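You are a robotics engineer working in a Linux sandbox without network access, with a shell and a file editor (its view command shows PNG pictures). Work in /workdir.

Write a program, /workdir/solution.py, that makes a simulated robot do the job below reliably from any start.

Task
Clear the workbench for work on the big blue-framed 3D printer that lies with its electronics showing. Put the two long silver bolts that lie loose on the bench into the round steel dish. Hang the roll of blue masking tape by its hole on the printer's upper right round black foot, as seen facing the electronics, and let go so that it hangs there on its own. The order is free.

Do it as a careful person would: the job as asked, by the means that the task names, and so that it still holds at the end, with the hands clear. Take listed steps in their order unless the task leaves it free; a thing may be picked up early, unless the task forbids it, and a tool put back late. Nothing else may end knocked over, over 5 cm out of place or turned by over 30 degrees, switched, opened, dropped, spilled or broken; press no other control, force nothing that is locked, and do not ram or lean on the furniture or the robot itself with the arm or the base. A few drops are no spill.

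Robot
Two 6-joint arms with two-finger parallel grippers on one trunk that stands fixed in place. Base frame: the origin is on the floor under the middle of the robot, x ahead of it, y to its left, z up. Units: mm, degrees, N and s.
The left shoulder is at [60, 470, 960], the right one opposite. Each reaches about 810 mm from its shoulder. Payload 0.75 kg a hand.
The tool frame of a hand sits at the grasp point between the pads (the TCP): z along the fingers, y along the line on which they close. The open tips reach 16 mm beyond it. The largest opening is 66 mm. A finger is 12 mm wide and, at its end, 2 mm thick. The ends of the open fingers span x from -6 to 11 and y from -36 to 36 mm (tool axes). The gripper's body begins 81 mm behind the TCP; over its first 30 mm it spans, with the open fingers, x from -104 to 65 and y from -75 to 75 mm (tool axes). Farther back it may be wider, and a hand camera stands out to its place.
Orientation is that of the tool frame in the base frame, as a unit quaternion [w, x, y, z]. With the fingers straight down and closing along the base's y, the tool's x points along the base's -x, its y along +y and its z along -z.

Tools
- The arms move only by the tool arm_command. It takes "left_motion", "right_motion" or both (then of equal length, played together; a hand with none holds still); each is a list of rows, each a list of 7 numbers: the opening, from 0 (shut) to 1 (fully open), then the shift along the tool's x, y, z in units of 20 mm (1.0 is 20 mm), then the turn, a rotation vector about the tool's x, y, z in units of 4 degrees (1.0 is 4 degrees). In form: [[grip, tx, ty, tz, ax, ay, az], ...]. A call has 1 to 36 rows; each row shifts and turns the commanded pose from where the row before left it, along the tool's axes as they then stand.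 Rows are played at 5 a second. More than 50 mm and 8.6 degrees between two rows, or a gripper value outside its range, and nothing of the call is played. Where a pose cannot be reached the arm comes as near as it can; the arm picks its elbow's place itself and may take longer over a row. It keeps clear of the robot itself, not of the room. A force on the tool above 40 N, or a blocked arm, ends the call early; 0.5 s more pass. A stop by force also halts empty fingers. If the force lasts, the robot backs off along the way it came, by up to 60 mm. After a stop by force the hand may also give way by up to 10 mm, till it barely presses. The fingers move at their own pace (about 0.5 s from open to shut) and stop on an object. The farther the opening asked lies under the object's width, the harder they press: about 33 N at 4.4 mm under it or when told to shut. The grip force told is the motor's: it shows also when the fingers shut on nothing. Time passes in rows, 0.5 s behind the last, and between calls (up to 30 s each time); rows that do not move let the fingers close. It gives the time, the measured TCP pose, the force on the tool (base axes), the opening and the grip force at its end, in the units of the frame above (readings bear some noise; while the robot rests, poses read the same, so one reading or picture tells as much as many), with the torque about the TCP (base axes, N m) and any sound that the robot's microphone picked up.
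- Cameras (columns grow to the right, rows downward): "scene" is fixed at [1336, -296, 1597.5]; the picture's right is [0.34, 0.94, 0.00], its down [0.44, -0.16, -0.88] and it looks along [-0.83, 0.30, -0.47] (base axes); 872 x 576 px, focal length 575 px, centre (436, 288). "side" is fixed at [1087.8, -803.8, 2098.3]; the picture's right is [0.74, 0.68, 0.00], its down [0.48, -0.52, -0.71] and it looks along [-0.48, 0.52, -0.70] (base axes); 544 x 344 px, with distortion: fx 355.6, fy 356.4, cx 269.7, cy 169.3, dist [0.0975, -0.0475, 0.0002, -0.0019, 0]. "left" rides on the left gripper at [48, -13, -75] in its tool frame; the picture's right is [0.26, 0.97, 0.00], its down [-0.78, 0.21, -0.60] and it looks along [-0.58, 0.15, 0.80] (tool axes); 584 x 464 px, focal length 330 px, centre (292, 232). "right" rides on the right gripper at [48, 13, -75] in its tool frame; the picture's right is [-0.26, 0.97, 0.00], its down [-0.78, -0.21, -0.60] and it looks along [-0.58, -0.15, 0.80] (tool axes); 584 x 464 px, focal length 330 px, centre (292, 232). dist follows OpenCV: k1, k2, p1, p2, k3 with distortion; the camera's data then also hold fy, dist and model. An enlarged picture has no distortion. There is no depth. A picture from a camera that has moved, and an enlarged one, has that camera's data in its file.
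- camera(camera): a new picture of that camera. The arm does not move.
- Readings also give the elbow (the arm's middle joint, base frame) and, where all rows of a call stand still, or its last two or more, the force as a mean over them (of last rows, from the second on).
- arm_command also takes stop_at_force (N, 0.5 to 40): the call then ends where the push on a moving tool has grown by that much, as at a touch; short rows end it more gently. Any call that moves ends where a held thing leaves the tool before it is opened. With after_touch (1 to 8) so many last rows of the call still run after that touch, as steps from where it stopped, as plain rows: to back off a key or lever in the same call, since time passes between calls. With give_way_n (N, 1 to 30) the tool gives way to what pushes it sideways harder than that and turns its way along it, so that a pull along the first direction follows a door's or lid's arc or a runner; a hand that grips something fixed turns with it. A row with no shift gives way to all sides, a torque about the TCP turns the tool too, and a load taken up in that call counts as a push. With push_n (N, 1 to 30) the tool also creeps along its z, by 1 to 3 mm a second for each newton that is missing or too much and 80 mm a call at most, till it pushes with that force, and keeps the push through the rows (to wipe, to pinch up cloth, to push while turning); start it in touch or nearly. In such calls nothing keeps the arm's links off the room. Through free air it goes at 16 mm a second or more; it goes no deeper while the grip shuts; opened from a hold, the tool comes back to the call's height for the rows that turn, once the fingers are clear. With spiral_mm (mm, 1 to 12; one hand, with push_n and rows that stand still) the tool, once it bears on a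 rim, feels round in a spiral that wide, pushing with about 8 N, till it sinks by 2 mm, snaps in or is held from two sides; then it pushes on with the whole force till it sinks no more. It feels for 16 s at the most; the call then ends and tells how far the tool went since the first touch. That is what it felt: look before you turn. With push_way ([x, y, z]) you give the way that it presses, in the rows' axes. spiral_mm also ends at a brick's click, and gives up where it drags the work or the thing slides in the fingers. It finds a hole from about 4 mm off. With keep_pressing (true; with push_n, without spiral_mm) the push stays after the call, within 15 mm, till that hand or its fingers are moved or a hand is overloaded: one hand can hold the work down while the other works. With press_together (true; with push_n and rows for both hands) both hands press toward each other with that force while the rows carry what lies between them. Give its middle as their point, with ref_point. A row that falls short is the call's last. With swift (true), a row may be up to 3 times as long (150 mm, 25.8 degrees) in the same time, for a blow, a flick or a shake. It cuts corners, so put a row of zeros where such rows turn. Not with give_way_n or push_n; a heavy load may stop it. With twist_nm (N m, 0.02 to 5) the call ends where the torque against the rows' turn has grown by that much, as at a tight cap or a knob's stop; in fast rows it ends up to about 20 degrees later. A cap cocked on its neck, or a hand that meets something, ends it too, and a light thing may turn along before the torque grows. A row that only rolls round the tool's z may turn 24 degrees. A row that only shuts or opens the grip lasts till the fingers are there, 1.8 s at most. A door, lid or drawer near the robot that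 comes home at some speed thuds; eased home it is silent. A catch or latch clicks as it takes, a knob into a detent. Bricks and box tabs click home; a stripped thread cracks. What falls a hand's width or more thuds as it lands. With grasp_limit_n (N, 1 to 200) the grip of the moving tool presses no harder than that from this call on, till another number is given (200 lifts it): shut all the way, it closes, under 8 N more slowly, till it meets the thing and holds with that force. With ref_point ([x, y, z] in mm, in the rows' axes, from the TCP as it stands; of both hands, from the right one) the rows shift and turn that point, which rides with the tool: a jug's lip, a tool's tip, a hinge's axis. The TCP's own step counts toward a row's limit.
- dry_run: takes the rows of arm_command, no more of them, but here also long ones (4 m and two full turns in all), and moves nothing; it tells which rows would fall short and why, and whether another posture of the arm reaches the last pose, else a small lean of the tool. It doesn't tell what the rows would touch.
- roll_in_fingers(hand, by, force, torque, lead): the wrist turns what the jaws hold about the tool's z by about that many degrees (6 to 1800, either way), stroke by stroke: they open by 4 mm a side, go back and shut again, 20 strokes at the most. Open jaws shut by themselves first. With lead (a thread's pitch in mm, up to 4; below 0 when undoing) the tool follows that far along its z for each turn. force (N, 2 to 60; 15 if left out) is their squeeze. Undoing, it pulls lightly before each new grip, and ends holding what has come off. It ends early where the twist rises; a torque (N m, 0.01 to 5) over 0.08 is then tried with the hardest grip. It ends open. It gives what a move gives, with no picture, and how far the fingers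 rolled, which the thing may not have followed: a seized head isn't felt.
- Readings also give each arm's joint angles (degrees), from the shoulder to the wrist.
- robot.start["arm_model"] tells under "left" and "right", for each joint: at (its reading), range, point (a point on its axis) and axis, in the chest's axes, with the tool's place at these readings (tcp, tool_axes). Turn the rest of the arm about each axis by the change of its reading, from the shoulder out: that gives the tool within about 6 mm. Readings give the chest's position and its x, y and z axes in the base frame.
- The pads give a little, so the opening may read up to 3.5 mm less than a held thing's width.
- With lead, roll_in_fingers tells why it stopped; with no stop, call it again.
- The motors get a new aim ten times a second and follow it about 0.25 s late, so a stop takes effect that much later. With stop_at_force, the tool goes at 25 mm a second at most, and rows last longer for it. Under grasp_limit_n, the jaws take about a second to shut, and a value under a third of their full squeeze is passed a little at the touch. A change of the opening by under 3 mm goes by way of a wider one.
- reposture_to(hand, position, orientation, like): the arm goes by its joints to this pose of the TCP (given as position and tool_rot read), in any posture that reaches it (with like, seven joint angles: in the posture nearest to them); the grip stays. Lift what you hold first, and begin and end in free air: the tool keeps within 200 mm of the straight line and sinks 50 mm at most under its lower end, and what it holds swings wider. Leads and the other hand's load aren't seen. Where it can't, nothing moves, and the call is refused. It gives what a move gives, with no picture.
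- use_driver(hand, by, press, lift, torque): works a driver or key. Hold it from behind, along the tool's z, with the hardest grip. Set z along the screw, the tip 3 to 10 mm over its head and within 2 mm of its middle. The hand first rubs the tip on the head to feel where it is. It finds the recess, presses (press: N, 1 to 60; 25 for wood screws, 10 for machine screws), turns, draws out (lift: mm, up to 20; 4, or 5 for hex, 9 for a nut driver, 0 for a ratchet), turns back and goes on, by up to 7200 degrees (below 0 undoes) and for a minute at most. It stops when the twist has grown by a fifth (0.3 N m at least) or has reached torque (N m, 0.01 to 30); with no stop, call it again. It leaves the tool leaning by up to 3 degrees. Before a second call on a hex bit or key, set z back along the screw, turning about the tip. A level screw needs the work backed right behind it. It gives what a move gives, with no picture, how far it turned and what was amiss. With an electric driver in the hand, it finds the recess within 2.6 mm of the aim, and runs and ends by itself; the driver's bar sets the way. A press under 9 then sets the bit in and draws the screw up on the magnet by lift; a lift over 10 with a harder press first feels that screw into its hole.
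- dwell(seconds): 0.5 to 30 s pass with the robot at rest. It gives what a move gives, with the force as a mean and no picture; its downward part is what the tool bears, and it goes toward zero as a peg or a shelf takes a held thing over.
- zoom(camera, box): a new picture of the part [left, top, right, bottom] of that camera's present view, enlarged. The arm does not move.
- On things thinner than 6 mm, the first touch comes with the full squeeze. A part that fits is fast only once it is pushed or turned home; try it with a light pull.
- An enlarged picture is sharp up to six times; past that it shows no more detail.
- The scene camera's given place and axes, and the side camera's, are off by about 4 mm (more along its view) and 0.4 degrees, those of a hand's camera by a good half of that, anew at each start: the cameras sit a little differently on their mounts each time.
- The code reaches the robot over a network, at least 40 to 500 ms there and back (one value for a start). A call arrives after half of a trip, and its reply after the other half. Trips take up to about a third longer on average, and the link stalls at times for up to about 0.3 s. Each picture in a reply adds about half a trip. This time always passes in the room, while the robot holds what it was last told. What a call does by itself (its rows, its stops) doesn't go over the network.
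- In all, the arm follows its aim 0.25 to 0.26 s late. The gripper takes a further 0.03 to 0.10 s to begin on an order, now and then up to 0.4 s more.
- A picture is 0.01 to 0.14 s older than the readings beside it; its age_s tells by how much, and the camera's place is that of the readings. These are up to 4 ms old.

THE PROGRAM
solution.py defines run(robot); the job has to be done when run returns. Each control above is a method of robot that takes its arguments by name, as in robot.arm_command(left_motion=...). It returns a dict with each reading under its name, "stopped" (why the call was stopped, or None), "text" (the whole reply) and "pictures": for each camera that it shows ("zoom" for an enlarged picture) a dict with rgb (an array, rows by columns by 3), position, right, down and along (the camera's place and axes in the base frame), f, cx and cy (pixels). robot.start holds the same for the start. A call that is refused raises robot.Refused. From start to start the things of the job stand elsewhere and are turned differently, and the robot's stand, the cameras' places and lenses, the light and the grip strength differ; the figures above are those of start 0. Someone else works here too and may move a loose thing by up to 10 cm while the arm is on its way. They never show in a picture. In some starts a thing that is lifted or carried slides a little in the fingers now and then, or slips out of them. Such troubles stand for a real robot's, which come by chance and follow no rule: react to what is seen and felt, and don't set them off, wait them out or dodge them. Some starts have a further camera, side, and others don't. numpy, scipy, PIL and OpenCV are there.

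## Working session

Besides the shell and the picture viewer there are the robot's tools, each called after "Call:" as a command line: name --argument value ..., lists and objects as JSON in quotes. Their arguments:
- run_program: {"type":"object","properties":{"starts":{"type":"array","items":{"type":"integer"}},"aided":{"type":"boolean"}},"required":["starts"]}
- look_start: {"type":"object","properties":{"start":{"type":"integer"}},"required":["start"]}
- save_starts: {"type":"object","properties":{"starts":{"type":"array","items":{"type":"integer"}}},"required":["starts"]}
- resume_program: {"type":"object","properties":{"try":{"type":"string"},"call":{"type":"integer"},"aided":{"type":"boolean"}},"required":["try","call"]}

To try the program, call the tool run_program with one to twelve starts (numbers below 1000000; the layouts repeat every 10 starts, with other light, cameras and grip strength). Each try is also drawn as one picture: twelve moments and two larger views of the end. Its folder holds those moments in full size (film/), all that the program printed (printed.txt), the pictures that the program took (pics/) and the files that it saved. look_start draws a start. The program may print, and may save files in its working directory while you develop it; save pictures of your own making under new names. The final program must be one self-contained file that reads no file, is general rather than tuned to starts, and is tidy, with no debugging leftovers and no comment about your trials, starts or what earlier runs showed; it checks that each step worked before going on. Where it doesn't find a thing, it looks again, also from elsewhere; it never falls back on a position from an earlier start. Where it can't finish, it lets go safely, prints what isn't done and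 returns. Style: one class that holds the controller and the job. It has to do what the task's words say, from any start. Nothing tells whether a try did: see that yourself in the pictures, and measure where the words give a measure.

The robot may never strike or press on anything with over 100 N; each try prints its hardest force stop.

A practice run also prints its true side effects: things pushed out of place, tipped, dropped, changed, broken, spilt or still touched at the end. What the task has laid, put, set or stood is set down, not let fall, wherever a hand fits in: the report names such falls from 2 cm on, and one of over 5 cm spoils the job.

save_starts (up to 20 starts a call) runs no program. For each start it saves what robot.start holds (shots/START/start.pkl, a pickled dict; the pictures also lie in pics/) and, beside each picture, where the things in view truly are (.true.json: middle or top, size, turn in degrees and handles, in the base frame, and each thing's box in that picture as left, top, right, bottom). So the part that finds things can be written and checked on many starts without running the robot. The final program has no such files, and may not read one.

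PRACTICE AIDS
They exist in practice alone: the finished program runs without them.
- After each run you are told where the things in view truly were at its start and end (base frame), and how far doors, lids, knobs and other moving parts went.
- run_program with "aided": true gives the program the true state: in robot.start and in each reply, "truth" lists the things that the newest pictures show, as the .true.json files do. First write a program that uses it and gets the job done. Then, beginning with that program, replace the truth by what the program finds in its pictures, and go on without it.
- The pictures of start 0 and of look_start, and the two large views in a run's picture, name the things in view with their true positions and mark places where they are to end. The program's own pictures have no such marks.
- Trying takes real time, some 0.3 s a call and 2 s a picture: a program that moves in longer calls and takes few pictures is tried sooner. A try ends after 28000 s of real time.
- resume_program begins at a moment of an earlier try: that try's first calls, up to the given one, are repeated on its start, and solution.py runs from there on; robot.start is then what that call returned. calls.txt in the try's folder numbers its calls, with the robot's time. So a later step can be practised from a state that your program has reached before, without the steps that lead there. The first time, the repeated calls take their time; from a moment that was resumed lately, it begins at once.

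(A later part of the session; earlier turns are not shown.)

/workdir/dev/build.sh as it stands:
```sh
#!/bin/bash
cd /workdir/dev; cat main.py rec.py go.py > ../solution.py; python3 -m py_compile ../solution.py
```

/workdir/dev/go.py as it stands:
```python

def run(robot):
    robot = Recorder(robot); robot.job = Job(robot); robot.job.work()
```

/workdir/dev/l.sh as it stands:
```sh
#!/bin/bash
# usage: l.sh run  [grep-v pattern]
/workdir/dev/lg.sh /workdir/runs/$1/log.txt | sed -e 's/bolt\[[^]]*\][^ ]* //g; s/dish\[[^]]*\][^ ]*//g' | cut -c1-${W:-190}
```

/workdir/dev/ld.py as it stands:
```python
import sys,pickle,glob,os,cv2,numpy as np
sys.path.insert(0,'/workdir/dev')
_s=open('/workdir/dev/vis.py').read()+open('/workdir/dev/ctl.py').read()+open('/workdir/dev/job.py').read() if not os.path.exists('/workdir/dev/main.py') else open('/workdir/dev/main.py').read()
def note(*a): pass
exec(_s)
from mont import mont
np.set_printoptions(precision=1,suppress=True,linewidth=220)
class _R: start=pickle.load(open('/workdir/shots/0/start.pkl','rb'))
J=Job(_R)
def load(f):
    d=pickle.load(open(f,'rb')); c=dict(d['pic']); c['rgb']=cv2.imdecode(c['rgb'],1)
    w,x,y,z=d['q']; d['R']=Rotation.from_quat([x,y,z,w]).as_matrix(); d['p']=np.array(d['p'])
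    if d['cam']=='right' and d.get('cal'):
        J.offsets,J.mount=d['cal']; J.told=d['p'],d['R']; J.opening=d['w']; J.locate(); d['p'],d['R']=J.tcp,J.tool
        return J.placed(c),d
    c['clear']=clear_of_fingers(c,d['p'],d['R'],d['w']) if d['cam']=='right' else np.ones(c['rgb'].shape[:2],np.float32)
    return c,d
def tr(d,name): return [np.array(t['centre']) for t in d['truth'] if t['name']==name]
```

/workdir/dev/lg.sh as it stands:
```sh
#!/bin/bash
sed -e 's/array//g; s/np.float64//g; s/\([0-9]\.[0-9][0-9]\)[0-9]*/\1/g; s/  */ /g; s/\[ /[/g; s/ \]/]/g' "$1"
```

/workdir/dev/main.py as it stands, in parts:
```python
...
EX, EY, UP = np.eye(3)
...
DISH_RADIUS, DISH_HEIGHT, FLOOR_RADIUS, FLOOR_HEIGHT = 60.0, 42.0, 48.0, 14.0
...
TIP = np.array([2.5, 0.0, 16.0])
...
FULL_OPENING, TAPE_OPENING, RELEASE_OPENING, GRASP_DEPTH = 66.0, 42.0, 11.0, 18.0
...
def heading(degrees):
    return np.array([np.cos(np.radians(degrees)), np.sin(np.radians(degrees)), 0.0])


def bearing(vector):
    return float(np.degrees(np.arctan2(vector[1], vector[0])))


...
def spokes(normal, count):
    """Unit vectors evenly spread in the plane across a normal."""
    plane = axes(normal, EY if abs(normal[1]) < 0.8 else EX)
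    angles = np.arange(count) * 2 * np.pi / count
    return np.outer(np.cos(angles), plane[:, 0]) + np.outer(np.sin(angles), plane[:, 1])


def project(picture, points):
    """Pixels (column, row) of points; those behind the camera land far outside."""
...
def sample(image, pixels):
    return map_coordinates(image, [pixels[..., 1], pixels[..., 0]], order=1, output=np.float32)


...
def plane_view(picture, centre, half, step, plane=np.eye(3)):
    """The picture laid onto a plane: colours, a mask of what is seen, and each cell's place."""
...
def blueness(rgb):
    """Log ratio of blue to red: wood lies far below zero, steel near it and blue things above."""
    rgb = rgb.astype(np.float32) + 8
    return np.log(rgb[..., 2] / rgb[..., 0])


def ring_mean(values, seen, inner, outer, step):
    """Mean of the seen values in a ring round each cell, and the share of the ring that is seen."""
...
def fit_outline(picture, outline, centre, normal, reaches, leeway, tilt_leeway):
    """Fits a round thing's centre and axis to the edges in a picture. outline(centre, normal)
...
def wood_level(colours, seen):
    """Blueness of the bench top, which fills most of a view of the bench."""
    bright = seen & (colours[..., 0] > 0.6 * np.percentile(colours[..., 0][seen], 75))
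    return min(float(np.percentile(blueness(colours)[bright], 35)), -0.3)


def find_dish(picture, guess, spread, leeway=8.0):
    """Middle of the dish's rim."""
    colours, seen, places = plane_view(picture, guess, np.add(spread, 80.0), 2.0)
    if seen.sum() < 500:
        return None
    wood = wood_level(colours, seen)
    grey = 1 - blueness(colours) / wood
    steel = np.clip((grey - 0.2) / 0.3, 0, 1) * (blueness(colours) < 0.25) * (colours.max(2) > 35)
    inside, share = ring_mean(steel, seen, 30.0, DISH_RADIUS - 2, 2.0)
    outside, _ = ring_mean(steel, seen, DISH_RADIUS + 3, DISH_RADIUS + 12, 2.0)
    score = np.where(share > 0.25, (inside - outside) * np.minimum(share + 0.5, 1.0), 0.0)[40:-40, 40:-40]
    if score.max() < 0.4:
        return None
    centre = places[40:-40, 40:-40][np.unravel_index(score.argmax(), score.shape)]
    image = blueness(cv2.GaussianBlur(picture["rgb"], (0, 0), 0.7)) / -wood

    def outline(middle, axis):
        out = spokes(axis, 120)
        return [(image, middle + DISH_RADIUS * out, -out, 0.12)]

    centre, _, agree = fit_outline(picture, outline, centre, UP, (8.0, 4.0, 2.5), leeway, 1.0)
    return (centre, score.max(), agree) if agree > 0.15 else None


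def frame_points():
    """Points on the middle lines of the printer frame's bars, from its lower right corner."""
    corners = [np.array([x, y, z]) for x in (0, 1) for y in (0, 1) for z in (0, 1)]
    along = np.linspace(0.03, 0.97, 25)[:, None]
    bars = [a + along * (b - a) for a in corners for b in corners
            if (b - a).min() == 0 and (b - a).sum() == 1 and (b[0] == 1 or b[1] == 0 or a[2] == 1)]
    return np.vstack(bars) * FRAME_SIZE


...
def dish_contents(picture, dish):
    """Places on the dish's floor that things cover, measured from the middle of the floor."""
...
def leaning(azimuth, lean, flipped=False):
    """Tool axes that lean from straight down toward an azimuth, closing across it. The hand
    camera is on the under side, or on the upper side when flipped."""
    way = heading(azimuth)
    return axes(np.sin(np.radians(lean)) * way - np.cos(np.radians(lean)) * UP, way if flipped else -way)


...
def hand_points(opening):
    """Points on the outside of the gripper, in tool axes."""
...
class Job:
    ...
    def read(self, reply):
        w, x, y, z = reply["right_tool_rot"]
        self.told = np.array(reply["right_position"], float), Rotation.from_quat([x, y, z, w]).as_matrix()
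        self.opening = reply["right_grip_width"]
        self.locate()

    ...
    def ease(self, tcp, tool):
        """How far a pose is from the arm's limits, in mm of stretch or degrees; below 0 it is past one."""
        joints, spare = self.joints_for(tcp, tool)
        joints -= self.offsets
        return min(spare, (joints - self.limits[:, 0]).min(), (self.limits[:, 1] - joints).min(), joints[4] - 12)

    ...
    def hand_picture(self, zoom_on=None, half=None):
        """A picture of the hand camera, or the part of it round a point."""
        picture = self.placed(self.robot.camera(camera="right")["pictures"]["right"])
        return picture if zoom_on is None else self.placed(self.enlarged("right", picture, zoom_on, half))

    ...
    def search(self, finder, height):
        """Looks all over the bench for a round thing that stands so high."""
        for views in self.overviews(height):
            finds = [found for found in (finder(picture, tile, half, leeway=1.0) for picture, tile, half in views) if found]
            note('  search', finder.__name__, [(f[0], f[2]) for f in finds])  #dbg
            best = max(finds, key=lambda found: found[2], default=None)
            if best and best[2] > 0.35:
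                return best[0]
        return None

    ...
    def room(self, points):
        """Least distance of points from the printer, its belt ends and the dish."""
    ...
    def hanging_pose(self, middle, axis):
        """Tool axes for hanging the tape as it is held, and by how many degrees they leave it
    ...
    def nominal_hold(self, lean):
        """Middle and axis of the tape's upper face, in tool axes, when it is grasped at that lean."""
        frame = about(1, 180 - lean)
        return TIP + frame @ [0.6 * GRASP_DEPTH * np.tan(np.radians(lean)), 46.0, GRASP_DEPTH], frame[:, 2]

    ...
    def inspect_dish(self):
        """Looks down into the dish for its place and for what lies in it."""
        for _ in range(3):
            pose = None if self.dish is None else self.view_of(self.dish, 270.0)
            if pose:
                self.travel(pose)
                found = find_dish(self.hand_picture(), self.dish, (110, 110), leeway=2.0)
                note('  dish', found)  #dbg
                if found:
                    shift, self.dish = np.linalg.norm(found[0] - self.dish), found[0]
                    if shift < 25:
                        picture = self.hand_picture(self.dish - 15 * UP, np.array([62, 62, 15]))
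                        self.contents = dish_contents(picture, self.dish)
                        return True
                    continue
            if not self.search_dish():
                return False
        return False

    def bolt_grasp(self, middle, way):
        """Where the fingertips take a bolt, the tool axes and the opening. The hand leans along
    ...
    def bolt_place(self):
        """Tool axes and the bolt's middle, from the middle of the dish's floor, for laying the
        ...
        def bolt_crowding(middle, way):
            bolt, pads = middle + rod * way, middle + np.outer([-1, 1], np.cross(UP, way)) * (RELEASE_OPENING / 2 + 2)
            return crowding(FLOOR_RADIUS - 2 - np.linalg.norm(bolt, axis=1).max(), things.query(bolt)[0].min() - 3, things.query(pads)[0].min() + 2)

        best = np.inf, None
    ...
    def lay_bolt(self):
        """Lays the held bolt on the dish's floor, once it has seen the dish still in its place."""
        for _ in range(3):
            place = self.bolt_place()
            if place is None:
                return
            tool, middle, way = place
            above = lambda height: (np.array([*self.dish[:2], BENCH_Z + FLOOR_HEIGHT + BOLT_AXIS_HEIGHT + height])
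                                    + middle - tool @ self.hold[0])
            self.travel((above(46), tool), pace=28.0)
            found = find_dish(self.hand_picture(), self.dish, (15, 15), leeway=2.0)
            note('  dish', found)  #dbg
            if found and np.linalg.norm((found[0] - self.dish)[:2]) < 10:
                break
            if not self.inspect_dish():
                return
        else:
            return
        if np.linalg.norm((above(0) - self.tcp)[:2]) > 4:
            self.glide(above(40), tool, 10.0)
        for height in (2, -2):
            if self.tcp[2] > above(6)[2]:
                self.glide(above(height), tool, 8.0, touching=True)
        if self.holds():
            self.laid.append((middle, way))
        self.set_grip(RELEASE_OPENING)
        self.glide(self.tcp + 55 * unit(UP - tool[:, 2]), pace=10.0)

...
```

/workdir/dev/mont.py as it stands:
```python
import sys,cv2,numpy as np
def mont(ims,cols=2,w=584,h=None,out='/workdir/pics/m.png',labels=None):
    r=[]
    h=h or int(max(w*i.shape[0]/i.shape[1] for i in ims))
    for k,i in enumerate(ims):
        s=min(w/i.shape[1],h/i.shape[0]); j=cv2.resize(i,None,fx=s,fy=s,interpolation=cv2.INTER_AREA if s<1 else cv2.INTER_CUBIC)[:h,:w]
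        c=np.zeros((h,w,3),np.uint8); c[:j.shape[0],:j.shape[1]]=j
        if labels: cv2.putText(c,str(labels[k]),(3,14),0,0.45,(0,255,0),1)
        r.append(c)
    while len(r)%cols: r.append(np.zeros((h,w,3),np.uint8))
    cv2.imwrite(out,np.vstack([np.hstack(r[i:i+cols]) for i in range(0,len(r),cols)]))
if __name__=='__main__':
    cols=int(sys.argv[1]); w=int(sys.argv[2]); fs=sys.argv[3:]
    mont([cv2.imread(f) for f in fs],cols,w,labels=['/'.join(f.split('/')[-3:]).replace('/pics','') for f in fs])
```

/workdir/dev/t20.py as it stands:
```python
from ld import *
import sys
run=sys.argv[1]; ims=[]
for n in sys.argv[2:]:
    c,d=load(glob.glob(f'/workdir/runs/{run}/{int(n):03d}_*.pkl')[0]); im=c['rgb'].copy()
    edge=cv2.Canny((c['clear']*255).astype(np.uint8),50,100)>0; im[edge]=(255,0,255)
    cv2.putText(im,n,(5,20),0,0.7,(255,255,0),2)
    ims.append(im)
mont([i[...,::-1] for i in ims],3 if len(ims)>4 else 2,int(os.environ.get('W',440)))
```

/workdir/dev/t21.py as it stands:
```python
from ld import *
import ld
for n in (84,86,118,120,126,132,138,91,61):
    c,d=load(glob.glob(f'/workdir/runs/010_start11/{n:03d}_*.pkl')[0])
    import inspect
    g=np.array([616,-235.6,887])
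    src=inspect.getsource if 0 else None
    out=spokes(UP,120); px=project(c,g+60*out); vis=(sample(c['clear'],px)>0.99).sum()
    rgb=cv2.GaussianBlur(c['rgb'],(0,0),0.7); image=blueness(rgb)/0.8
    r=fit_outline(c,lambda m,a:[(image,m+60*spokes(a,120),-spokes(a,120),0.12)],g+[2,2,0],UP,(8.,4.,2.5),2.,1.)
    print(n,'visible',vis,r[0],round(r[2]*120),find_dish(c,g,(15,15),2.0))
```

```bash
cd /workdir/dev; cat > ed.py <<'E'
s=open('/workdir/dev/main.py').read()
def rep(a,b):
    global s
    assert s.count(a)==1,(s.count(a),a)
    s=s.replace(a,b)
def cut(a,b,new):
    global s
    assert s.count(a)==1,(s.count(a),a)
    i=s.index(a); j=s.index(b,i) if b else len(s)
    s=s[:i]+new+s[j:]
def save(): open('/workdir/dev/main.py','w').write(s)
E
python3 - <<'E'
exec(open('/workdir/dev/ed.py').read())
cut('def find_dish(','def frame_points','''def fit_dish(picture, guess, leeway=2.0):
    """Middle of the dish's rim from a close guess, and the share of the rim in view that agrees."""
    image, out = blueness(cv2.GaussianBlur(picture["rgb"], (0, 0), 0.7)), spokes(UP, 120)
    outline = lambda middle, axis: [(image, middle + DISH_RADIUS * out, -out, 0.08)]
    centre, _, agree = fit_outline(picture, outline, guess, UP, (8.0, 4.0, 2.5), leeway, 1.0)
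    in_view = sample(picture["clear"], project(picture, centre + DISH_RADIUS * out)).mean()
    return centre, agree / max(in_view, 0.15)


def find_dish(picture, guess, spread, leeway=2.0):
    """Middle of the dish's rim, and the share of the rim that agrees."""
    colours, seen, places = plane_view(picture, guess, np.add(spread, 80.0), 2.0)
    if seen.sum() < 500:
        return None
    grey = 1 - blueness(colours) / wood_level(colours, seen)
    steel = np.clip((grey - 0.2) / 0.3, 0, 1) * (blueness(colours) < 0.25) * (colours.max(2) > 35)
    inside, share = ring_mean(steel, seen, 30.0, DISH_RADIUS - 2, 2.0)
    outside, _ = ring_mean(steel, seen, DISH_RADIUS + 3, DISH_RADIUS + 12, 2.0)
    score = np.where(share > 0.25, (inside - outside) * np.minimum(share + 0.5, 1.0), 0.0)[40:-40, 40:-40]
    if score.max() < 0.4:
        return None
    centre, agree = fit_dish(picture, places[40:-40, 40:-40][np.unravel_index(score.argmax(), score.shape)], leeway)
    return (centre, agree) if agree > 0.3 else None


''')
rep('''            found = find_dish(self.hand_picture(), self.dish, (15, 15), leeway=2.0)
            note('  dish', found)  #dbg
            if found and np.linalg.norm((found[0] - self.dish)[:2]) < 10:
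''','''            centre, agree = fit_dish(self.hand_picture(), self.dish)
            note('  dish', centre, agree)  #dbg
            if agree > 0.45 and np.linalg.norm((centre - self.dish)[:2]) < 8:
''')
rep('found = find_dish(self.hand_picture(), self.dish, (110, 110), leeway=2.0)','found = find_dish(self.hand_picture(), self.dish, (110, 110))')
rep('''[(f[0], f[2]) for f in finds]''','''[(f[0], f[-1]) for f in finds]''')
rep('''key=lambda found: found[2], default=None)
            if best and best[2] > 0.35:''','''key=lambda found: found[-1], default=None)
            if best and best[-1] > 0.35:''')
save()
E
cat > t19.py <<'E'
import ld
from ld import *
import time
ld.note=lambda *a: print(*[{k:np.round(v,1).tolist() for k,v in x.items()} if isinstance(x,dict) else np.round(x,1) if not isinstance(x,str) else x for x in a])
c,d=load(glob.glob('/workdir/runs/010_start11/061*.pkl')[0]); J.contents=dish_contents(c,np.array([616.3,-235.5,887])); print(len(J.contents),J.contents.min(0),J.contents.max(0))
J.offsets=np.zeros(6)
for dx,dy in ((0,0),(0,50),(50,0),(50,100)):
    o=np.array([dx,dy,0.]); J.foot=o+[288,91,1281]; J.tape=None; J.dish=o+[610,-280,887]; J.laid=[]; print('==',dx,dy)
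    for k in range(2):
        m=np.array([450,-330,848.4]); tip,T,op=J.bolt_grasp(m,heading(30+70*k)); J.hold=TIP+T.T@[0,0,1.4],T.T@UP
        t=time.time(); tool,m,w=J.bolt_place(); J.laid.append((m,w)); print('   ',round(time.time()-t,1))
E
python3 t19.py; sed -i 's/find_dish(c,g,(15,15),2.0)/fit_dish(c,g),[round(fit_dish(c,g+[a,b,0])[1],2) for a,b in ((30,0),(0,30),(-30,0),(0,-30),(20,20),(-50,20))]/' t21.py; python3 t21.py
```

```text
855 [-27. -23.   0.] [30. 38.  0.]
== 0 0
  grasp 30.0 10 0 0 26 8 32.7 16
  place 6.4 {'az': 90, 'mid': [33.0, -0.0], 'tilt': 20, 'pitch': 0, 'lean': 10.0, 'ease': 28.0, 'inside': 6.8, 'bolt': 5.0, 'pads': 7.8, 'end': 8.1}
    0.5
  grasp 100.0 16 0 0 26 8 45.3 16
  place 8.7 {'az': 0, 'mid': [0.0, -36.0], 'tilt': 20, 'pitch': 0, 'lean': 16.0, 'ease': 25.8, 'inside': 3.5, 'bolt': 10.0, 'pads': 7.3, 'end': 5.5}
    0.5
== 0 50
  grasp 30.0 10 0 0 26 8 32.7 22
  place 6.6 {'az': 90, 'mid': [33.0, -0.0], 'tilt': 30, 'pitch': 0, 'lean': 10.0, 'ease': 26.0, 'inside': 7.5, 'bolt': 5.0, 'pads': 8.6, 'end': 8.1}
    0.6
  grasp 100.0 22 0 0 26 8 46.4 22
  place 9.1 {'az': 0, 'mid': [0.0, -36.0], 'tilt': 20, 'pitch': 0, 'lean': 22.0, 'ease': 24.7, 'inside': 3.4, 'bolt': 10.0, 'pads': 6.9, 'end': 5.5}
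    0.6
== 50 0
  grasp 30.0 10 0 0 26 8 32.7 34
  place 7.0 {'az': 90, 'mid': [33.0, -0.0], 'tilt': 30, 'pitch': 0, 'lean': 10.0, 'ease': 23.2, 'inside': 7.5, 'bolt': 5.0, 'pads': 8.6, 'end': 8.1}
    0.6
  grasp 100.0 34 0 0 26 8 46.5 34
  place 11.9 {'az': 0, 'mid': [0.0, -36.0], 'tilt': 20, 'pitch': -8, 'lean': 34.0, 'ease': 22.2, 'inside': 2.6, 'bolt': 10.0, 'pads': 6.5, 'end': 5.5}
    0.6
== 50 100
  grasp 30.0 10 0 0 26 8 32.7 34
  place 11.1 {'az': 90, 'mid': [33.0, -0.0], 'tilt': 30, 'pitch': 8, 'lean': 10.0, 'ease': 14.9, 'inside': 6.9, 'bolt': 5.0, 'pads': 8.1, 'end': 8.1}
    0.5
  grasp 100.0 34 0 0 26 8 46.5 34
  place 14.1 {'az': 0, 'mid': [-8.0, 6.0], 'tilt': 10, 'pitch': -8, 'lean': 34.0, 'ease': 19.7, 'inside': 5.8, 'bolt': 1.0, 'pads': 1.3, 'end': 16.9}
    0.5
84 visible 24 [ 616.4 -235.6  884.8] 22 (array([ 615.8, -235.5,  886.3]), np.float32(0.9788215)) [np.float32(0.0), np.float32(0.0), np.float32(0.0), np.float32(0.0), np.float32(0.0), np.float32(0.0)]
86 visible 29 [ 617.4 -236.7  885.3] 16 (array([ 617.9, -237.8,  885.4]), np.float32(0.75996596)) [0.0, 0.0, np.float32(0.0), np.float32(0.0), 0.0, 0.0]
118 visible 24 [ 616.9 -234.6  886.6] 24 (array([ 616.7, -234.9,  887.4]), np.float32(1.0)) [np.float32(0.0), np.float32(0.0), 0.0, np.float32(0.29), np.float32(0.0), np.float32(0.0)]
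120 visible 23 [ 615.8 -235.5  886.9] 19 (array([ 615.9, -235.6,  887.2]), np.float32(0.82608694)) [np.float32(0.0), np.float32(0.0), 0.0, np.float32(0.0), np.float32(0.0), 0.0]
126 visible 27 [ 616.5 -234.7  886.5] 25 (array([ 616.3, -235.1,  887.2]), np.float32(0.9718123)) [np.float32(0.11), np.float32(0.0), 0.0, np.float32(0.24), np.float32(0.0), np.float32(0.0)]
132 visible 24 [ 616.6 -234.7  886.7] 25 (array([ 616.4, -235. ,  887.3]), np.float32(0.96000004)) [np.float32(0.12), np.float32(0.0), 0.0, np.float32(0.28), np.float32(0.0), np.float32(0.0)]
138 visible 26 [ 616.5 -234.9  887.1] 24 (array([ 616.4, -235.3,  887.4]), np.float32(0.9144824)) [np.float32(0.22), np.float32(0.0), 0.0, np.float32(0.27), np.float32(0.0), np.float32(0.0)]
91 visible 91 [ 616.4 -235.7  887.3] 80 (array([ 616.3, -235.7,  887.2]), np.float32(0.8799009)) [np.float32(0.0), np.float32(0.0), np.float32(0.88), np.float32(0.0), np.float32(0.0), np.float32(0.0)]
61 visible 100 [ 616.2 -235.5  887.1] 87 (array([ 616.3, -235.4,  886.9]), np.float32(0.86)) [np.float32(0.07), np.float32(0.0), np.float32(0.84), np.float32(0.0), np.float32(0.11), np.float32(0.0)]
```

```bash
cd /workdir/dev; python3 - <<'E'
exec(open('/workdir/dev/ed.py').read())
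rep('''            return crowding(FLOOR_RADIUS - 2 - np.linalg.norm(bolt, axis=1).max(), things.query(bolt)[0].min() - 3, things.query(pads)[0].min() + 2)
''','''            return crowding(FLOOR_RADIUS - 2 - np.linalg.norm(bolt, axis=1).max(), things.query(bolt)[0].min() - 5, things.query(pads)[0].min())
''')
save()
E
python3 t19.py | tail -6 | cut -c1-200; ./build.sh
```

```text
  grasp 30.0 10 0 0 26 8 32.7 34
  place 14.5 {'az': 90, 'mid': [36.0, -0.0], 'tilt': 30, 'pitch': 8, 'lean': 10.0, 'ease': 13.9, 'inside': 3.9, 'bolt': 8.0, 'pads': 10.1, 'end': 5.5}
    0.5
  grasp 100.0 34 0 0 26 8 46.5 34
  place 19.9 {'az': 10, 'mid': [6.3, -35.5], 'tilt': 20, 'pitch': -8, 'lean': 34.0, 'ease': 10.5, 'inside': 2.6, 'bolt': 6.6, 'pads': 7.7, 'end': 5.5}
    0.5
```

Call:
run_program --starts '[5,7,16]' --aided true

```text
start 5: the program ran to its end; ended at 219 s after 113 calls; force stops 1, the hardest at 40 N; side effects: none; picture: runs/011_start5/film.png
truly, at the start (base frame, mm): 40 mm M5 bolt middle [475.0, -329.0, 849.0], turned 76.0 degrees; bolt dish middle [660.0, -280.0, 866.0], turned -90.0 degrees; 40 mm M5 bolt middle [480.0, -294.0, 849.0], turned -140.0 degrees; masking tape middle [620.0, -100.0, 857.0], turned -90.0 degrees; belt end middle [571.0, 585.0, 909.0], turned to 0.0 degrees (shut 0.0, open 85.0); precision screwdriver middle [521.0, 635.0, 853.0], turned -39.0 degrees; jumper bag middle [443.0, 683.0, 848.0], turned -90.0 degrees; hex driver middle [577.0, 692.0, 856.0], turned 10.0 degrees; rubber foot middle [339.0, 509.0, 868.0], turned -90.0 degrees; terminal cover middle [386.0, 379.0, 1156.0], turned -90.0 degrees; stepper driver middle [385.0, 346.0, 1046.0], turned -90.0 degrees; stepper driver middle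 [385.0, 346.0, 1062.0], turned -90.0 degrees; hex driver middle [702.0, 725.0, 855.0], turned -4.0 degrees; stepper driver middle [385.0, 346.0, 1077.0], turned -90.0 degrees; stepper driver middle [385.0, 346.0, 1092.0], turned -90.0 degrees; stepper driver middle [385.0, 346.0, 1108.0], turned -90.0 degrees
truly, at the end (base frame, mm): 40 mm M5 bolt middle [659.0, -317.0, 863.0], turned 1.0 degrees; bolt dish middle [659.0, -280.0, 866.0], turned -89.0 degrees; 40 mm M5 bolt middle [697.0, -282.0, 862.0], turned -91.0 degrees; masking tape middle [336.0, 93.0, 1261.0], turned -95.0 degrees; belt end middle [571.0, 585.0, 909.0], turned to 0.0 degrees (shut 0.0, open 85.0); precision screwdriver middle [521.0, 635.0, 853.0], turned -39.0 degrees; jumper bag middle [443.0, 683.0, 848.0], turned -90.0 degrees; hex driver middle [577.0, 692.0, 856.0], turned 10.0 degrees; rubber foot middle [339.0, 509.0, 868.0], turned -90.0 degrees; terminal cover middle [386.0, 379.0, 1156.0], turned -90.0 degrees; stepper driver middle [385.0, 346.0, 1046.0], turned -90.0 degrees; stepper driver middle [385.0, 346.0, 1062.0], turned -90.0 degrees; hex driver middle [702.0, 725.0, 855.0], turned -4.0 degrees; stepper driver middle [385.0, 346.0, 1077.0], turned -90.0 degrees; stepper driver middle [385.0, 346.0, 1092.0], turned -90.0 degrees; stepper driver middle [385.0, 346.0, 1108.0], turned -90.0 degrees
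truly, parts that move: belt end turns from 0 (shut) to 85 (open) degrees: 0 at the start, 0 to 0 on the way, 0 at the end; belt end turns from 0 (shut) to 85 (open) degrees: 0 at the start, 0 to 0 on the way, 0 at the end; belt end turns from 0 (shut) to 85 (open) degrees: -0 at the start, -0 to -0 on the way, -0 at the end; belt end turns from 0 (shut) to 85 (open) degrees: -0 at the start, -0 to -0 on the way, -0 at the end; printer power switch turns from -11 (shut) to 11 (open) degrees: -11 at the start, -11 to -11 on the way, -11 at the end; upper right motor pulley turns from 0 (shut) to 360 (open) degrees: -0 at the start, -0 to -0 on the way, -0 at the end
Done: both bolts lie in the dish and the tape hangs on the foot.

start 7: the program ran to its end; ended at 203 s after 103 calls; force stops 0; side effects: none; picture: runs/011_start7/film.png
truly, at the start (base frame, mm): 40 mm M5 bolt middle [487.0, -319.0, 849.0], turned 179.0 degrees; bolt dish middle [660.0, -180.0, 866.0], turned -90.0 degrees; 40 mm M5 bolt middle [450.0, -211.0, 849.0], turned 40.0 degrees; masking tape middle [620.0, 0.0, 857.0], turned -90.0 degrees; rubber foot middle [338.0, 608.0, 1281.0], turned -90.0 degrees; jumper bag middle [443.0, 783.0, 848.0], turned -90.0 degrees; belt end middle [569.0, 685.0, 909.0], turned to 0.0 degrees (shut 0.0, open 85.0); precision screwdriver middle [521.0, 735.0, 853.0], turned -39.0 degrees; rubber foot middle [338.0, 608.0, 868.0], turned -90.0 degrees; stepper driver middle [384.0, 446.0, 1139.0], turned -90.0 degrees; stepper driver middle [384.0, 446.0, 1123.0], turned -90.0 degrees; hex driver middle [577.0, 792.0, 856.0], turned 10.0 degrees; stepper driver middle [384.0, 446.0, 1108.0], turned -90.0 degrees; stepper driver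 middle [384.0, 446.0, 1092.0], turned -90.0 degrees; stepper driver middle [384.0, 446.0, 1077.0], turned -90.0 degrees; stepper driver middle [384.0, 446.0, 1062.0], turned -90.0 degrees
truly, at the end (base frame, mm): 40 mm M5 bolt middle [698.0, -191.0, 862.0], turned -100.0 degrees; bolt dish middle [660.0, -180.0, 866.0], turned -90.0 degrees; 40 mm M5 bolt middle [664.0, -212.0, 863.0], turned 12.0 degrees; masking tape middle [620.0, 0.0, 857.0], turned -90.0 degrees; rubber foot middle [338.0, 608.0, 1281.0], turned -90.0 degrees; jumper bag middle [443.0, 783.0, 848.0], turned -90.0 degrees; belt end middle [569.0, 685.0, 909.0], turned to 0.0 degrees (shut 0.0, open 85.0); precision screwdriver middle [521.0, 735.0, 853.0], turned -39.0 degrees; rubber foot middle [338.0, 608.0, 868.0], turned -90.0 degrees; stepper driver middle [384.0, 446.0, 1139.0], turned -90.0 degrees; stepper driver middle [384.0, 446.0, 1123.0], turned -90.0 degrees; hex driver middle [577.0, 792.0, 856.0], turned 10.0 degrees; stepper driver middle [384.0, 446.0, 1108.0], turned -90.0 degrees; stepper driver middle [384.0, 446.0, 1092.0], turned -90.0 degrees; stepper driver middle [384.0, 446.0, 1077.0], turned -90.0 degrees; stepper driver middle [384.0, 446.0, 1062.0], turned -90.0 degrees
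truly, parts that move: belt end turns from 0 (shut) to 85 (open) degrees: 0 at the start, 0 to 0 on the way, 0 at the end; tweezers leg turns from 0 (shut) to 4 (open) degrees: -0 at the start, -0 to -0 on the way, -0 at the end; belt end turns from 0 (shut) to 85 (open) degrees: -0 at the start, -0 to -0 on the way, -0 at the end; belt end turns from 0 (shut) to 85 (open) degrees: 0 at the start, 0 to 0 on the way, 0 at the end; belt end turns from 0 (shut) to 85 (open) degrees: -0 at the start, -0 to -0 on the way, -0 at the end; printer power switch turns from -11 (shut) to 11 (open) degrees: -11 at the start, -11 to -11 on the way, -11 at the end; upper right motor pulley turns from 0 (shut) to 360 (open) degrees: -0 at the start, -0 to -0 on the way, -0 at the end; wireless antenna turns from 0 (shut) to 90 (open) degrees: 0 at the start, 0 to 0 on the way, 0 at the end
Not done: the tape is not seen to hang on the printer's upper right foot.

start 16: the program ran to its end; ended at 245 s after 120 calls; force stops 0; side effects: none; picture: runs/011_start16/film.png
truly, at the start (base frame, mm): 40 mm M5 bolt middle [514.0, -337.0, 849.0], turned -112.0 degrees; bolt dish middle [610.0, -230.0, 866.0], turned -90.0 degrees; 40 mm M5 bolt middle [368.0, -238.0, 849.0], turned 3.0 degrees; masking tape middle [570.0, -50.0, 857.0], turned -90.0 degrees; belt end middle [519.0, 626.0, 1266.0], turned to 0.0 degrees (shut 0.0, open 85.0); jumper bag middle [393.0, 733.0, 848.0], turned -90.0 degrees; belt end middle [519.0, 635.0, 909.0], turned to 0.0 degrees (shut 0.0, open 85.0); precision screwdriver middle [471.0, 685.0, 853.0], turned -39.0 degrees; hex driver middle [527.0, 742.0, 856.0], turned 10.0 degrees; hex driver middle [652.0, 775.0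, 855.0], turned -4.0 degrees
truly, at the end (base frame, mm): 40 mm M5 bolt middle [649.0, -231.0, 863.0], turned -90.0 degrees; bolt dish middle [611.0, -228.0, 866.0], turned -90.0 degrees; 40 mm M5 bolt middle [615.0, -265.0, 863.0], turned 3.0 degrees; masking tape middle [287.0, 141.0, 1262.0], turned -95.0 degrees; belt end middle [519.0, 626.0, 1266.0], turned to 0.0 degrees (shut 0.0, open 85.0); jumper bag middle [393.0, 733.0, 848.0], turned -90.0 degrees; belt end middle [519.0, 635.0, 909.0], turned to 0.0 degrees (shut 0.0, open 85.0); precision screwdriver middle [471.0, 685.0, 853.0], turned -39.0 degrees; hex driver middle [527.0, 742.0, 856.0], turned 10.0 degrees; hex driver middle [652.0, 775.0, 855.0], turned -4.0 degrees
truly, parts that move: belt end turns from 0 (shut) to 85 (open) degrees: 0 at the start, 0 to 0 on the way, 0 at the end; belt end turns from 0 (shut) to 85 (open) degrees: 0 at the start, 0 to 0 on the way, 0 at the end; belt end turns from 0 (shut) to 85 (open) degrees: 0 at the start, 0 to 0 on the way, 0 at the end; belt end turns from 0 (shut) to 85 (open) degrees: -0 at the start, -0 to -0 on the way, -0 at the end; belt end turns from 0 (shut) to 85 (open) degrees: -0 at the start, -0 to -0 on the way, -0 at the end; upper right motor pulley turns from 0 (shut) to 360 (open) degrees: -0 at the start, -0 to -0 on the way, -0 at the end; printer power switch turns from -11 (shut) to 11 (open) degrees: -11 at the start, -11 to -11 on the way, -11 at the end; tweezers leg turns from 0 (shut) to 4 (open) degrees: -0 at the start, -0 to -0 on the way, -0 at the end
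Done: both bolts lie in the dish and the tape hangs on the foot.
```

```bash
cd /workdir/dev; ./l.sh 011_start7 | grep -v '^ move' | awk '/FOOT/{f=1} {print} /inspect_dish/{exit}' | cut -c1-170; echo; ./l.sh 011_start5 | grep -B6 -A8 STOP
```

```text
 pic 1 scene zoom search_printer  tape[620, 0, 857]/-90/0
 printer scene [412.1 171. 0.3] 0.83
 pic 3 scene zoom overviews  tape[620, 0, 857]/-90/0
 pic 4 scene zoom overviews  tape[620, 0, 857]/-90/0
 pic 5 scene zoom overviews  tape[620, 0, 857]/-90/0
 pic 6 scene zoom overviews  tape[620, 0, 857]/-90/0
 search find_dish [(([663.2, -181.8, 886.]), np.float32(1.0))]
 pic 8 scene zoom overviews  tape[620, 0, 857]/-90/0
 pic 9 scene zoom overviews  tape[620, 0, 857]/-90/0
 pic 10 scene zoom overviews  tape[620, 0, 857]/-90/0
 pic 11 scene zoom overviews  tape[620, 0, 857]/-90/0
 search find_tape []
 pic 12 side zoom overviews  tape[620, 0, 857]/-90/0
 pic 13 side zoom overviews  tape[620, 0, 857]/-90/0
 pic 14 side zoom overviews  tape[620, 0, 857]/-90/0
 pic 15 side zoom overviews  tape[620, 0, 857]/-90/0
 search find_tape []
 pic 17 right camera overviews  tape[620, 0, 857]/-90/0
 search find_tape []
 pic 19 right camera overviews  tape[620, 0, 857]/-90/0
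 search find_tape [(([629.6, 2.4, 869.9]), 1.0)]
 pic 21 right camera calibrate  tape[620, 0, 857]/-90/0
 tape (([619.8, 4.9, 868.8]), ([0.4, -2. , 57.3]), 1.0)
 fit 1 [0.1 0.1 -1. -1.5 1.3 -0.3 -0. -0. 0. 0.4 -0.3 0. 622.5 -3.9] worst [0. 0. 0. 0.3 0.4]
 pic 23 right camera calibrate  tape[620, 0, 857]/-90/0
 tape (([624.2, -4.3, 873.7]), ([-1.3, -0.6, 57.3]), 0.99)
 fit 2 [-0.1 -0.3 0.2 -0.7 0.1 -1.8 -0.1 -0.2 -0. 1.1 -0.4 -1.1 622.2 -2.7] worst [0.2 0.1 0.1 0.7 0.5]
 pic 25 right camera calibrate  tape[620, 0, 857]/-90/0
 tape (([619.9, 1. , 869.9]), ([-0.2, -0.4, 57.3]), 1.0)
 fit 3 [-0.2 -0.1 -0.1 -0.4 0.5 -2.1 -0.2 0. 0. 2.6 -0.7 -2. 622.1 -2.7] worst [0.3 0.6 0.1 0.5 0.4]
 pic 28 right camera calibrate  tape[620, 0, 857]/-90/0
 tape (([623.8, -0.3, 872.3]), ([-0.7, -0.6, 57.3]), 0.98)
 fit 4 [-0.2 -0.1 0. -0.5 0.6 -1.9 -0. 0.2 0. 2.6 -1.2 -2.4 621.9 -2.9] worst [0.3 0.5 0.1 0.6 0.5]
 pic 30 right camera calibrate  tape[620, 0, 857]/-90/0
 tape (([622.1, -2.6, 870.4]), ([-0.4, -0.3, 57.3]), 1.0)
 fit 5 [-0.2 -0.1 0.1 -0.6 0.6 -1.8 -0. 0.1 0. 2.7 -1.2 -2.5 621.7 -3.1] worst [0.4 0.5 0.1 0.6 0.5]
 pic 32 right camera calibrate  tape[620, 0, 857]/-90/0
 tape (([621.4, -3. , 870.7]), ([-0.4, -0.4, 57.3]), 0.98)
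 fit 6 [-0.1 -0.1 0. -0.6 0.6 -1.7 0. 0.1 0. 2.9 -0.9 -2.8 621.5 -3.3] worst [0.4 0.5 0.2 0.5 0.5]
 pic 34 right camera calibrate  tape[620, 0, 857]/-90/0
 tape (([621.6, -3.3, 870.1]), ([-0.9, -0.2, 57.3]), 0.99)
 fit 7 [-0.1 -0.1 -0. -0.6 0.7 -1.7 0.1 0.1 0. 3.1 -0.6 -3.1 621.4 -3.5] worst [0.4 0.5 0.3 0.8 0.5]
 pic 37 right camera measure_foot  tape[620, 0, 857]/-90/0
 pic 38 right zoom measure_foot  tape[620, 0, 857]/-90/0
 foot (([341.6, 192.7, 1280.8]), np.float32(1.03), 0.91) 21.35
 pic 40 right camera measure_foot  tape[620, 0, 857]/-90/0
 pic 41 right zoom measure_foot  tape[620, 0, 857]/-90/0
 foot (([341.6, 191.1, 1283.3]), np.float32(1.51), 0.93) 12.08
 FOOT [337. 190.7 1281.2]
 tape grasp -inf None 46
 tape grasp -inf None 46
 tape grasp -inf None 46
 tape grasp -inf None 46
 tape grasp -inf None 46
 tape grasp -inf None 46
 tape grasp -inf None 46
 tape grasp -inf None 46
 pic 43 right camera inspect_dish  tape[620, 0, 857]/-90/0

 move 8 p [549.8 -301.2 880.9] err [-2. 1.2 -3.4] [-0.2 0.4 -0.1] F [-15.6, -4.8, 1.5] w 26.3 q [12 26 93 28 44 -61] t 190.3
 move 3 p [551. -303.4 882.1] err [-0.8 -1. -2.2] [0. 0.5 -0.1] F [-1.9, -0.4, -8.1] w 26.3 q [11 26 92 28 45 -62] t 191.7
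 pic 99 right camera pick_bolt  tape[336, 93, 1261]/-95/95
 bolts [(([555.3, -297.4, 848.4]), ([-0.6, -0.8, 0.]), 0.59)]
 move 8 p [552.5 -301.9 864.7] err [0.2 -0.1 6.4] [0.5 -0.2 -0.3] F [-1.5, -3.3, 16.5] w 25.1 q [11 28 94 30 41 -64] t 195.2
 move 5 p [554.7 -302.2 864.6] err [2.4 -0.4 10.3] [0.6 -0.8 -0.2] F [-0.4, -4.4, 20.2] w 27.6 q [11 28 94 31 41 -65] t 197.0
 STOP stopped in row 1 (right hand): the force on the tool passed its limit at 40 N (the readings are from after the stop); the commanded pose is now the measured one [6.4, 1.6, 1.2]
 grip 0.0 w 9.5 p [553. -299. 864.9]
 move 9 p [552.5 -299.6 931.5] err [-0.5 -0.7 2.6] [-0.2 -0.3 0.1] F [-1.5, -0.7, -9.7] w 5.5 q [12 22 89 26 50 -58] t 200.6
 place 9.51 {'az': 0, 'mid': ([0., -36.]), 'tilt': 20, 'pitch': 0, 'lean': (29.14), 'ease': (24.46), 'inside': (4.06), 'bolt': (10.00), 'pads': (5.66), 'end': (5.54)}
 move 18 p [654.1 -306.8 921.3] err [0.5 -1.4 -2.6] [-0.2 0.6 -0.1] F [-23.7, -11.8, -2.7] w 5.5 q [24 44 56 -32 64 29] t 205.5
 pic 105 right camera lay_bolt  tape[336, 93, 1261]/-95/95
 dish [656.4 -274.1 888.8] 0.99
 move 9 p [655. -306.4 879.4] err [1.3 -1. -0.5] [-0.5 -0.2 0.2] F [12.3, 6.6, 7.1] w 5.5 q [24 46 60 -35 58 34] t 208.2
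 grip 11.0 w 10.2 p [655.9 -307.1 880.1]
```

```bash
cd /workdir/dev; ./l.sh 011_start5 | grep -E 'grasp|tape \(|bolts|askew|off|hung|held' | cut -c1-150 | tail -32; cat > t22.py <<'E'
from ld import *
J.offsets=np.array([-0.1,-0.1,0,-0.6,0.7,-1.7]); J.foot=np.array([337,190.7,1281.2]); J.dish=np.array([663.2,-181.8,886]); J.tape=np.array([621.4,-3.5,870])
ahead=bearing(J.tape-J.shoulder)
for lean in (32,36,40,44,48,52,56):
    row=[]
    for side in range(-16,81,8):
        tool=leaning(ahead+side,lean,True); tcp=J.tape-tool@J.nominal_hold(lean)[0]
        pts=tcp+hand_points(TAPE_OPENING)@tool.T
        row.append('%3d/%3d'%(J.ease(tcp,tool),J.room(pts)))
    print(lean,*row, 'low',round(pts[:,2].min()-845))
for lean in (20,24,28,32,36,40,44,48): print(lean,J.hanging_pose(*J.nominal_hold(lean))[1],end='; ')
E
python3 t22.py; python3 t20.py 011_start7 9 11 13 15
```

```text
 tape (([618.4, -88.8, 879.]), ([-1.3, -1.9, 57.3]), 0.92)
 tape (([615.5, -92.4, 872.3]), ([-0.6, -0.5, 57.3]), 0.90)
 tape (([617.1, -96.1, 870.6]), ([-0.5, -0.2, 57.3]), 0.99)
 tape (([616. , -96. , 870.8]), ([-0.8, -0. , 57.3]), 1.0)
 tape (([615.6, -94. , 871.6]), ([0.5, -0.4, 57.3]), 1.0)
 tape (([615.9, -95.3, 870.9]), ([-1. , 0.3, 57.3]), 1.0)
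 tape grasp 37.6 32 20
 tape (([615.2, -95.7, 870.6]), 0.75)
 tape (([615.1, -96. , 870.3]), 0.56)
 tape (([615.1, -96.2, 870.4]), 0.34)
 held [31.8 0.8 18.6 3.1 44.8] 0.97
 held [31.2 -1.2 20.2 1.8 46.4] 0.88
 askew 0 32.57
 held [31.3 -1. 19.5 1.9 46.3] 0.9
 held [29.2 0.1 18.5 2.8 46.4] 0.88
 held [29.7 -1.3 19.2 2. 46.2] 0.89
 off [2.4 0.7 -1.4]
 hung (([4.4, -0.5, -3.1]), ([-57. , -2. , -5.4]), 0.67)
 search bolts [(([477.1, -322.5, 848.4]), ([-0.3, -1. , 0.]), 0.54), (([481.6, -287.3, 848.4]), ([-0.8, -0.6, -0.]), 0.50), (([481.8, -286.6, 848.4]),
 grasp 74.47 34 0 0 26 8 33.08 34
 bolts [(([473.2, -324.2, 848.4]), ([-0.3, -1. , -0.]), 0.62), (([479.4, -286.7, 848.4]), ([-0.8, -0.7, 0.]), 0.57)]
 grasp 75.47 34 0 0 26 8 33.66 34
 bolts [(([485.5, -280.6, 848.4]), ([-0.7, -0.7, 0.]), 0.49)]
 grasp 46.18 16 0 0 26 8 29.13 34
 bolts [(([479.5, -288.3, 848.4]), ([-0.8, -0.6, -0.]), 0.64)]
 grasp 39.32 16 0 0 26 8 27.17 34
 bolts [(([479.7, -288.5, 848.4]), ([-0.8, -0.6, 0.]), 0.65)]
 search bolts [(([558.1, -297.2, 848.4]), ([-0.6, -0.8, -0.]), 0.56), (([557.7, -297.4, 848.4]), ([-0.6, -0.8, -0.]), 0.55)]
 grasp 54.76 28 0 0 26 8 27.41 34
 bolts [(([554.8, -298. , 848.4]), ([-0.6, -0.8, 0.]), 0.60)]
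 grasp 56.08 28 0 0 26 8 27.86 34
 bolts [(([555.3, -297.4, 848.4]), ([-0.6, -0.8, 0.]), 0.59)]
32 -39/ -1 -29/ -2 -20/  3 -14/ 12 -10/ 23  -9/ 34 -11/ 46 -15/ 39 -22/ 21 -32/  4 -43/  1 -56/  1 -71/  1 low 4
36 -28/ -1 -17/ -2  -8/  4  -2/ 14   0/ 25   1/ 37  -2/ 46  -6/ 36 -15/ 16 -26/  3 -39/ -8 -54/ -8 -70/ -8 low 3
40 -18/ -4  -6/ -1   2/  6   0/ 16   7/ 27   7/ 38   5/ 42   0/ 35  -8/ 13 -20/ -3 -35/-10 -51/-16 -69/-18 low 3
44  -8/ -6   1/  0   3/  8   2/ 18  11/ 29  10/ 40   9/ 39   5/ 35  -4/ 13 -15/ -8 -31/-14 -49/-16 -68/-21 low 3
48  -3/ -8   6/  2   5/ 10   4/ 20  12/ 31  12/ 40  10/ 37   7/ 33   0/ 13 -11/ -7 -28/-26 -47/-26 -68/-26 low 2
52   2/ -7   8/  4   8/ 12   7/ 22  11/ 32  13/ 41  11/ 36   8/ 33   3/ 14  -7/ -7 -25/-25 -46/-33 -68/-38 low -8
56   4/ -5   9/  6   2/ 14   1/ 23   6/ 33  13/ 42  12/ 37   9/ 33   3/ 14  -7/ -5 -23/-22 -45/-30 -68/-35 low -18
20 26; 24 22; 28 18; 32 14; 36 10; 40 6; 44 2; 48 0; 
```

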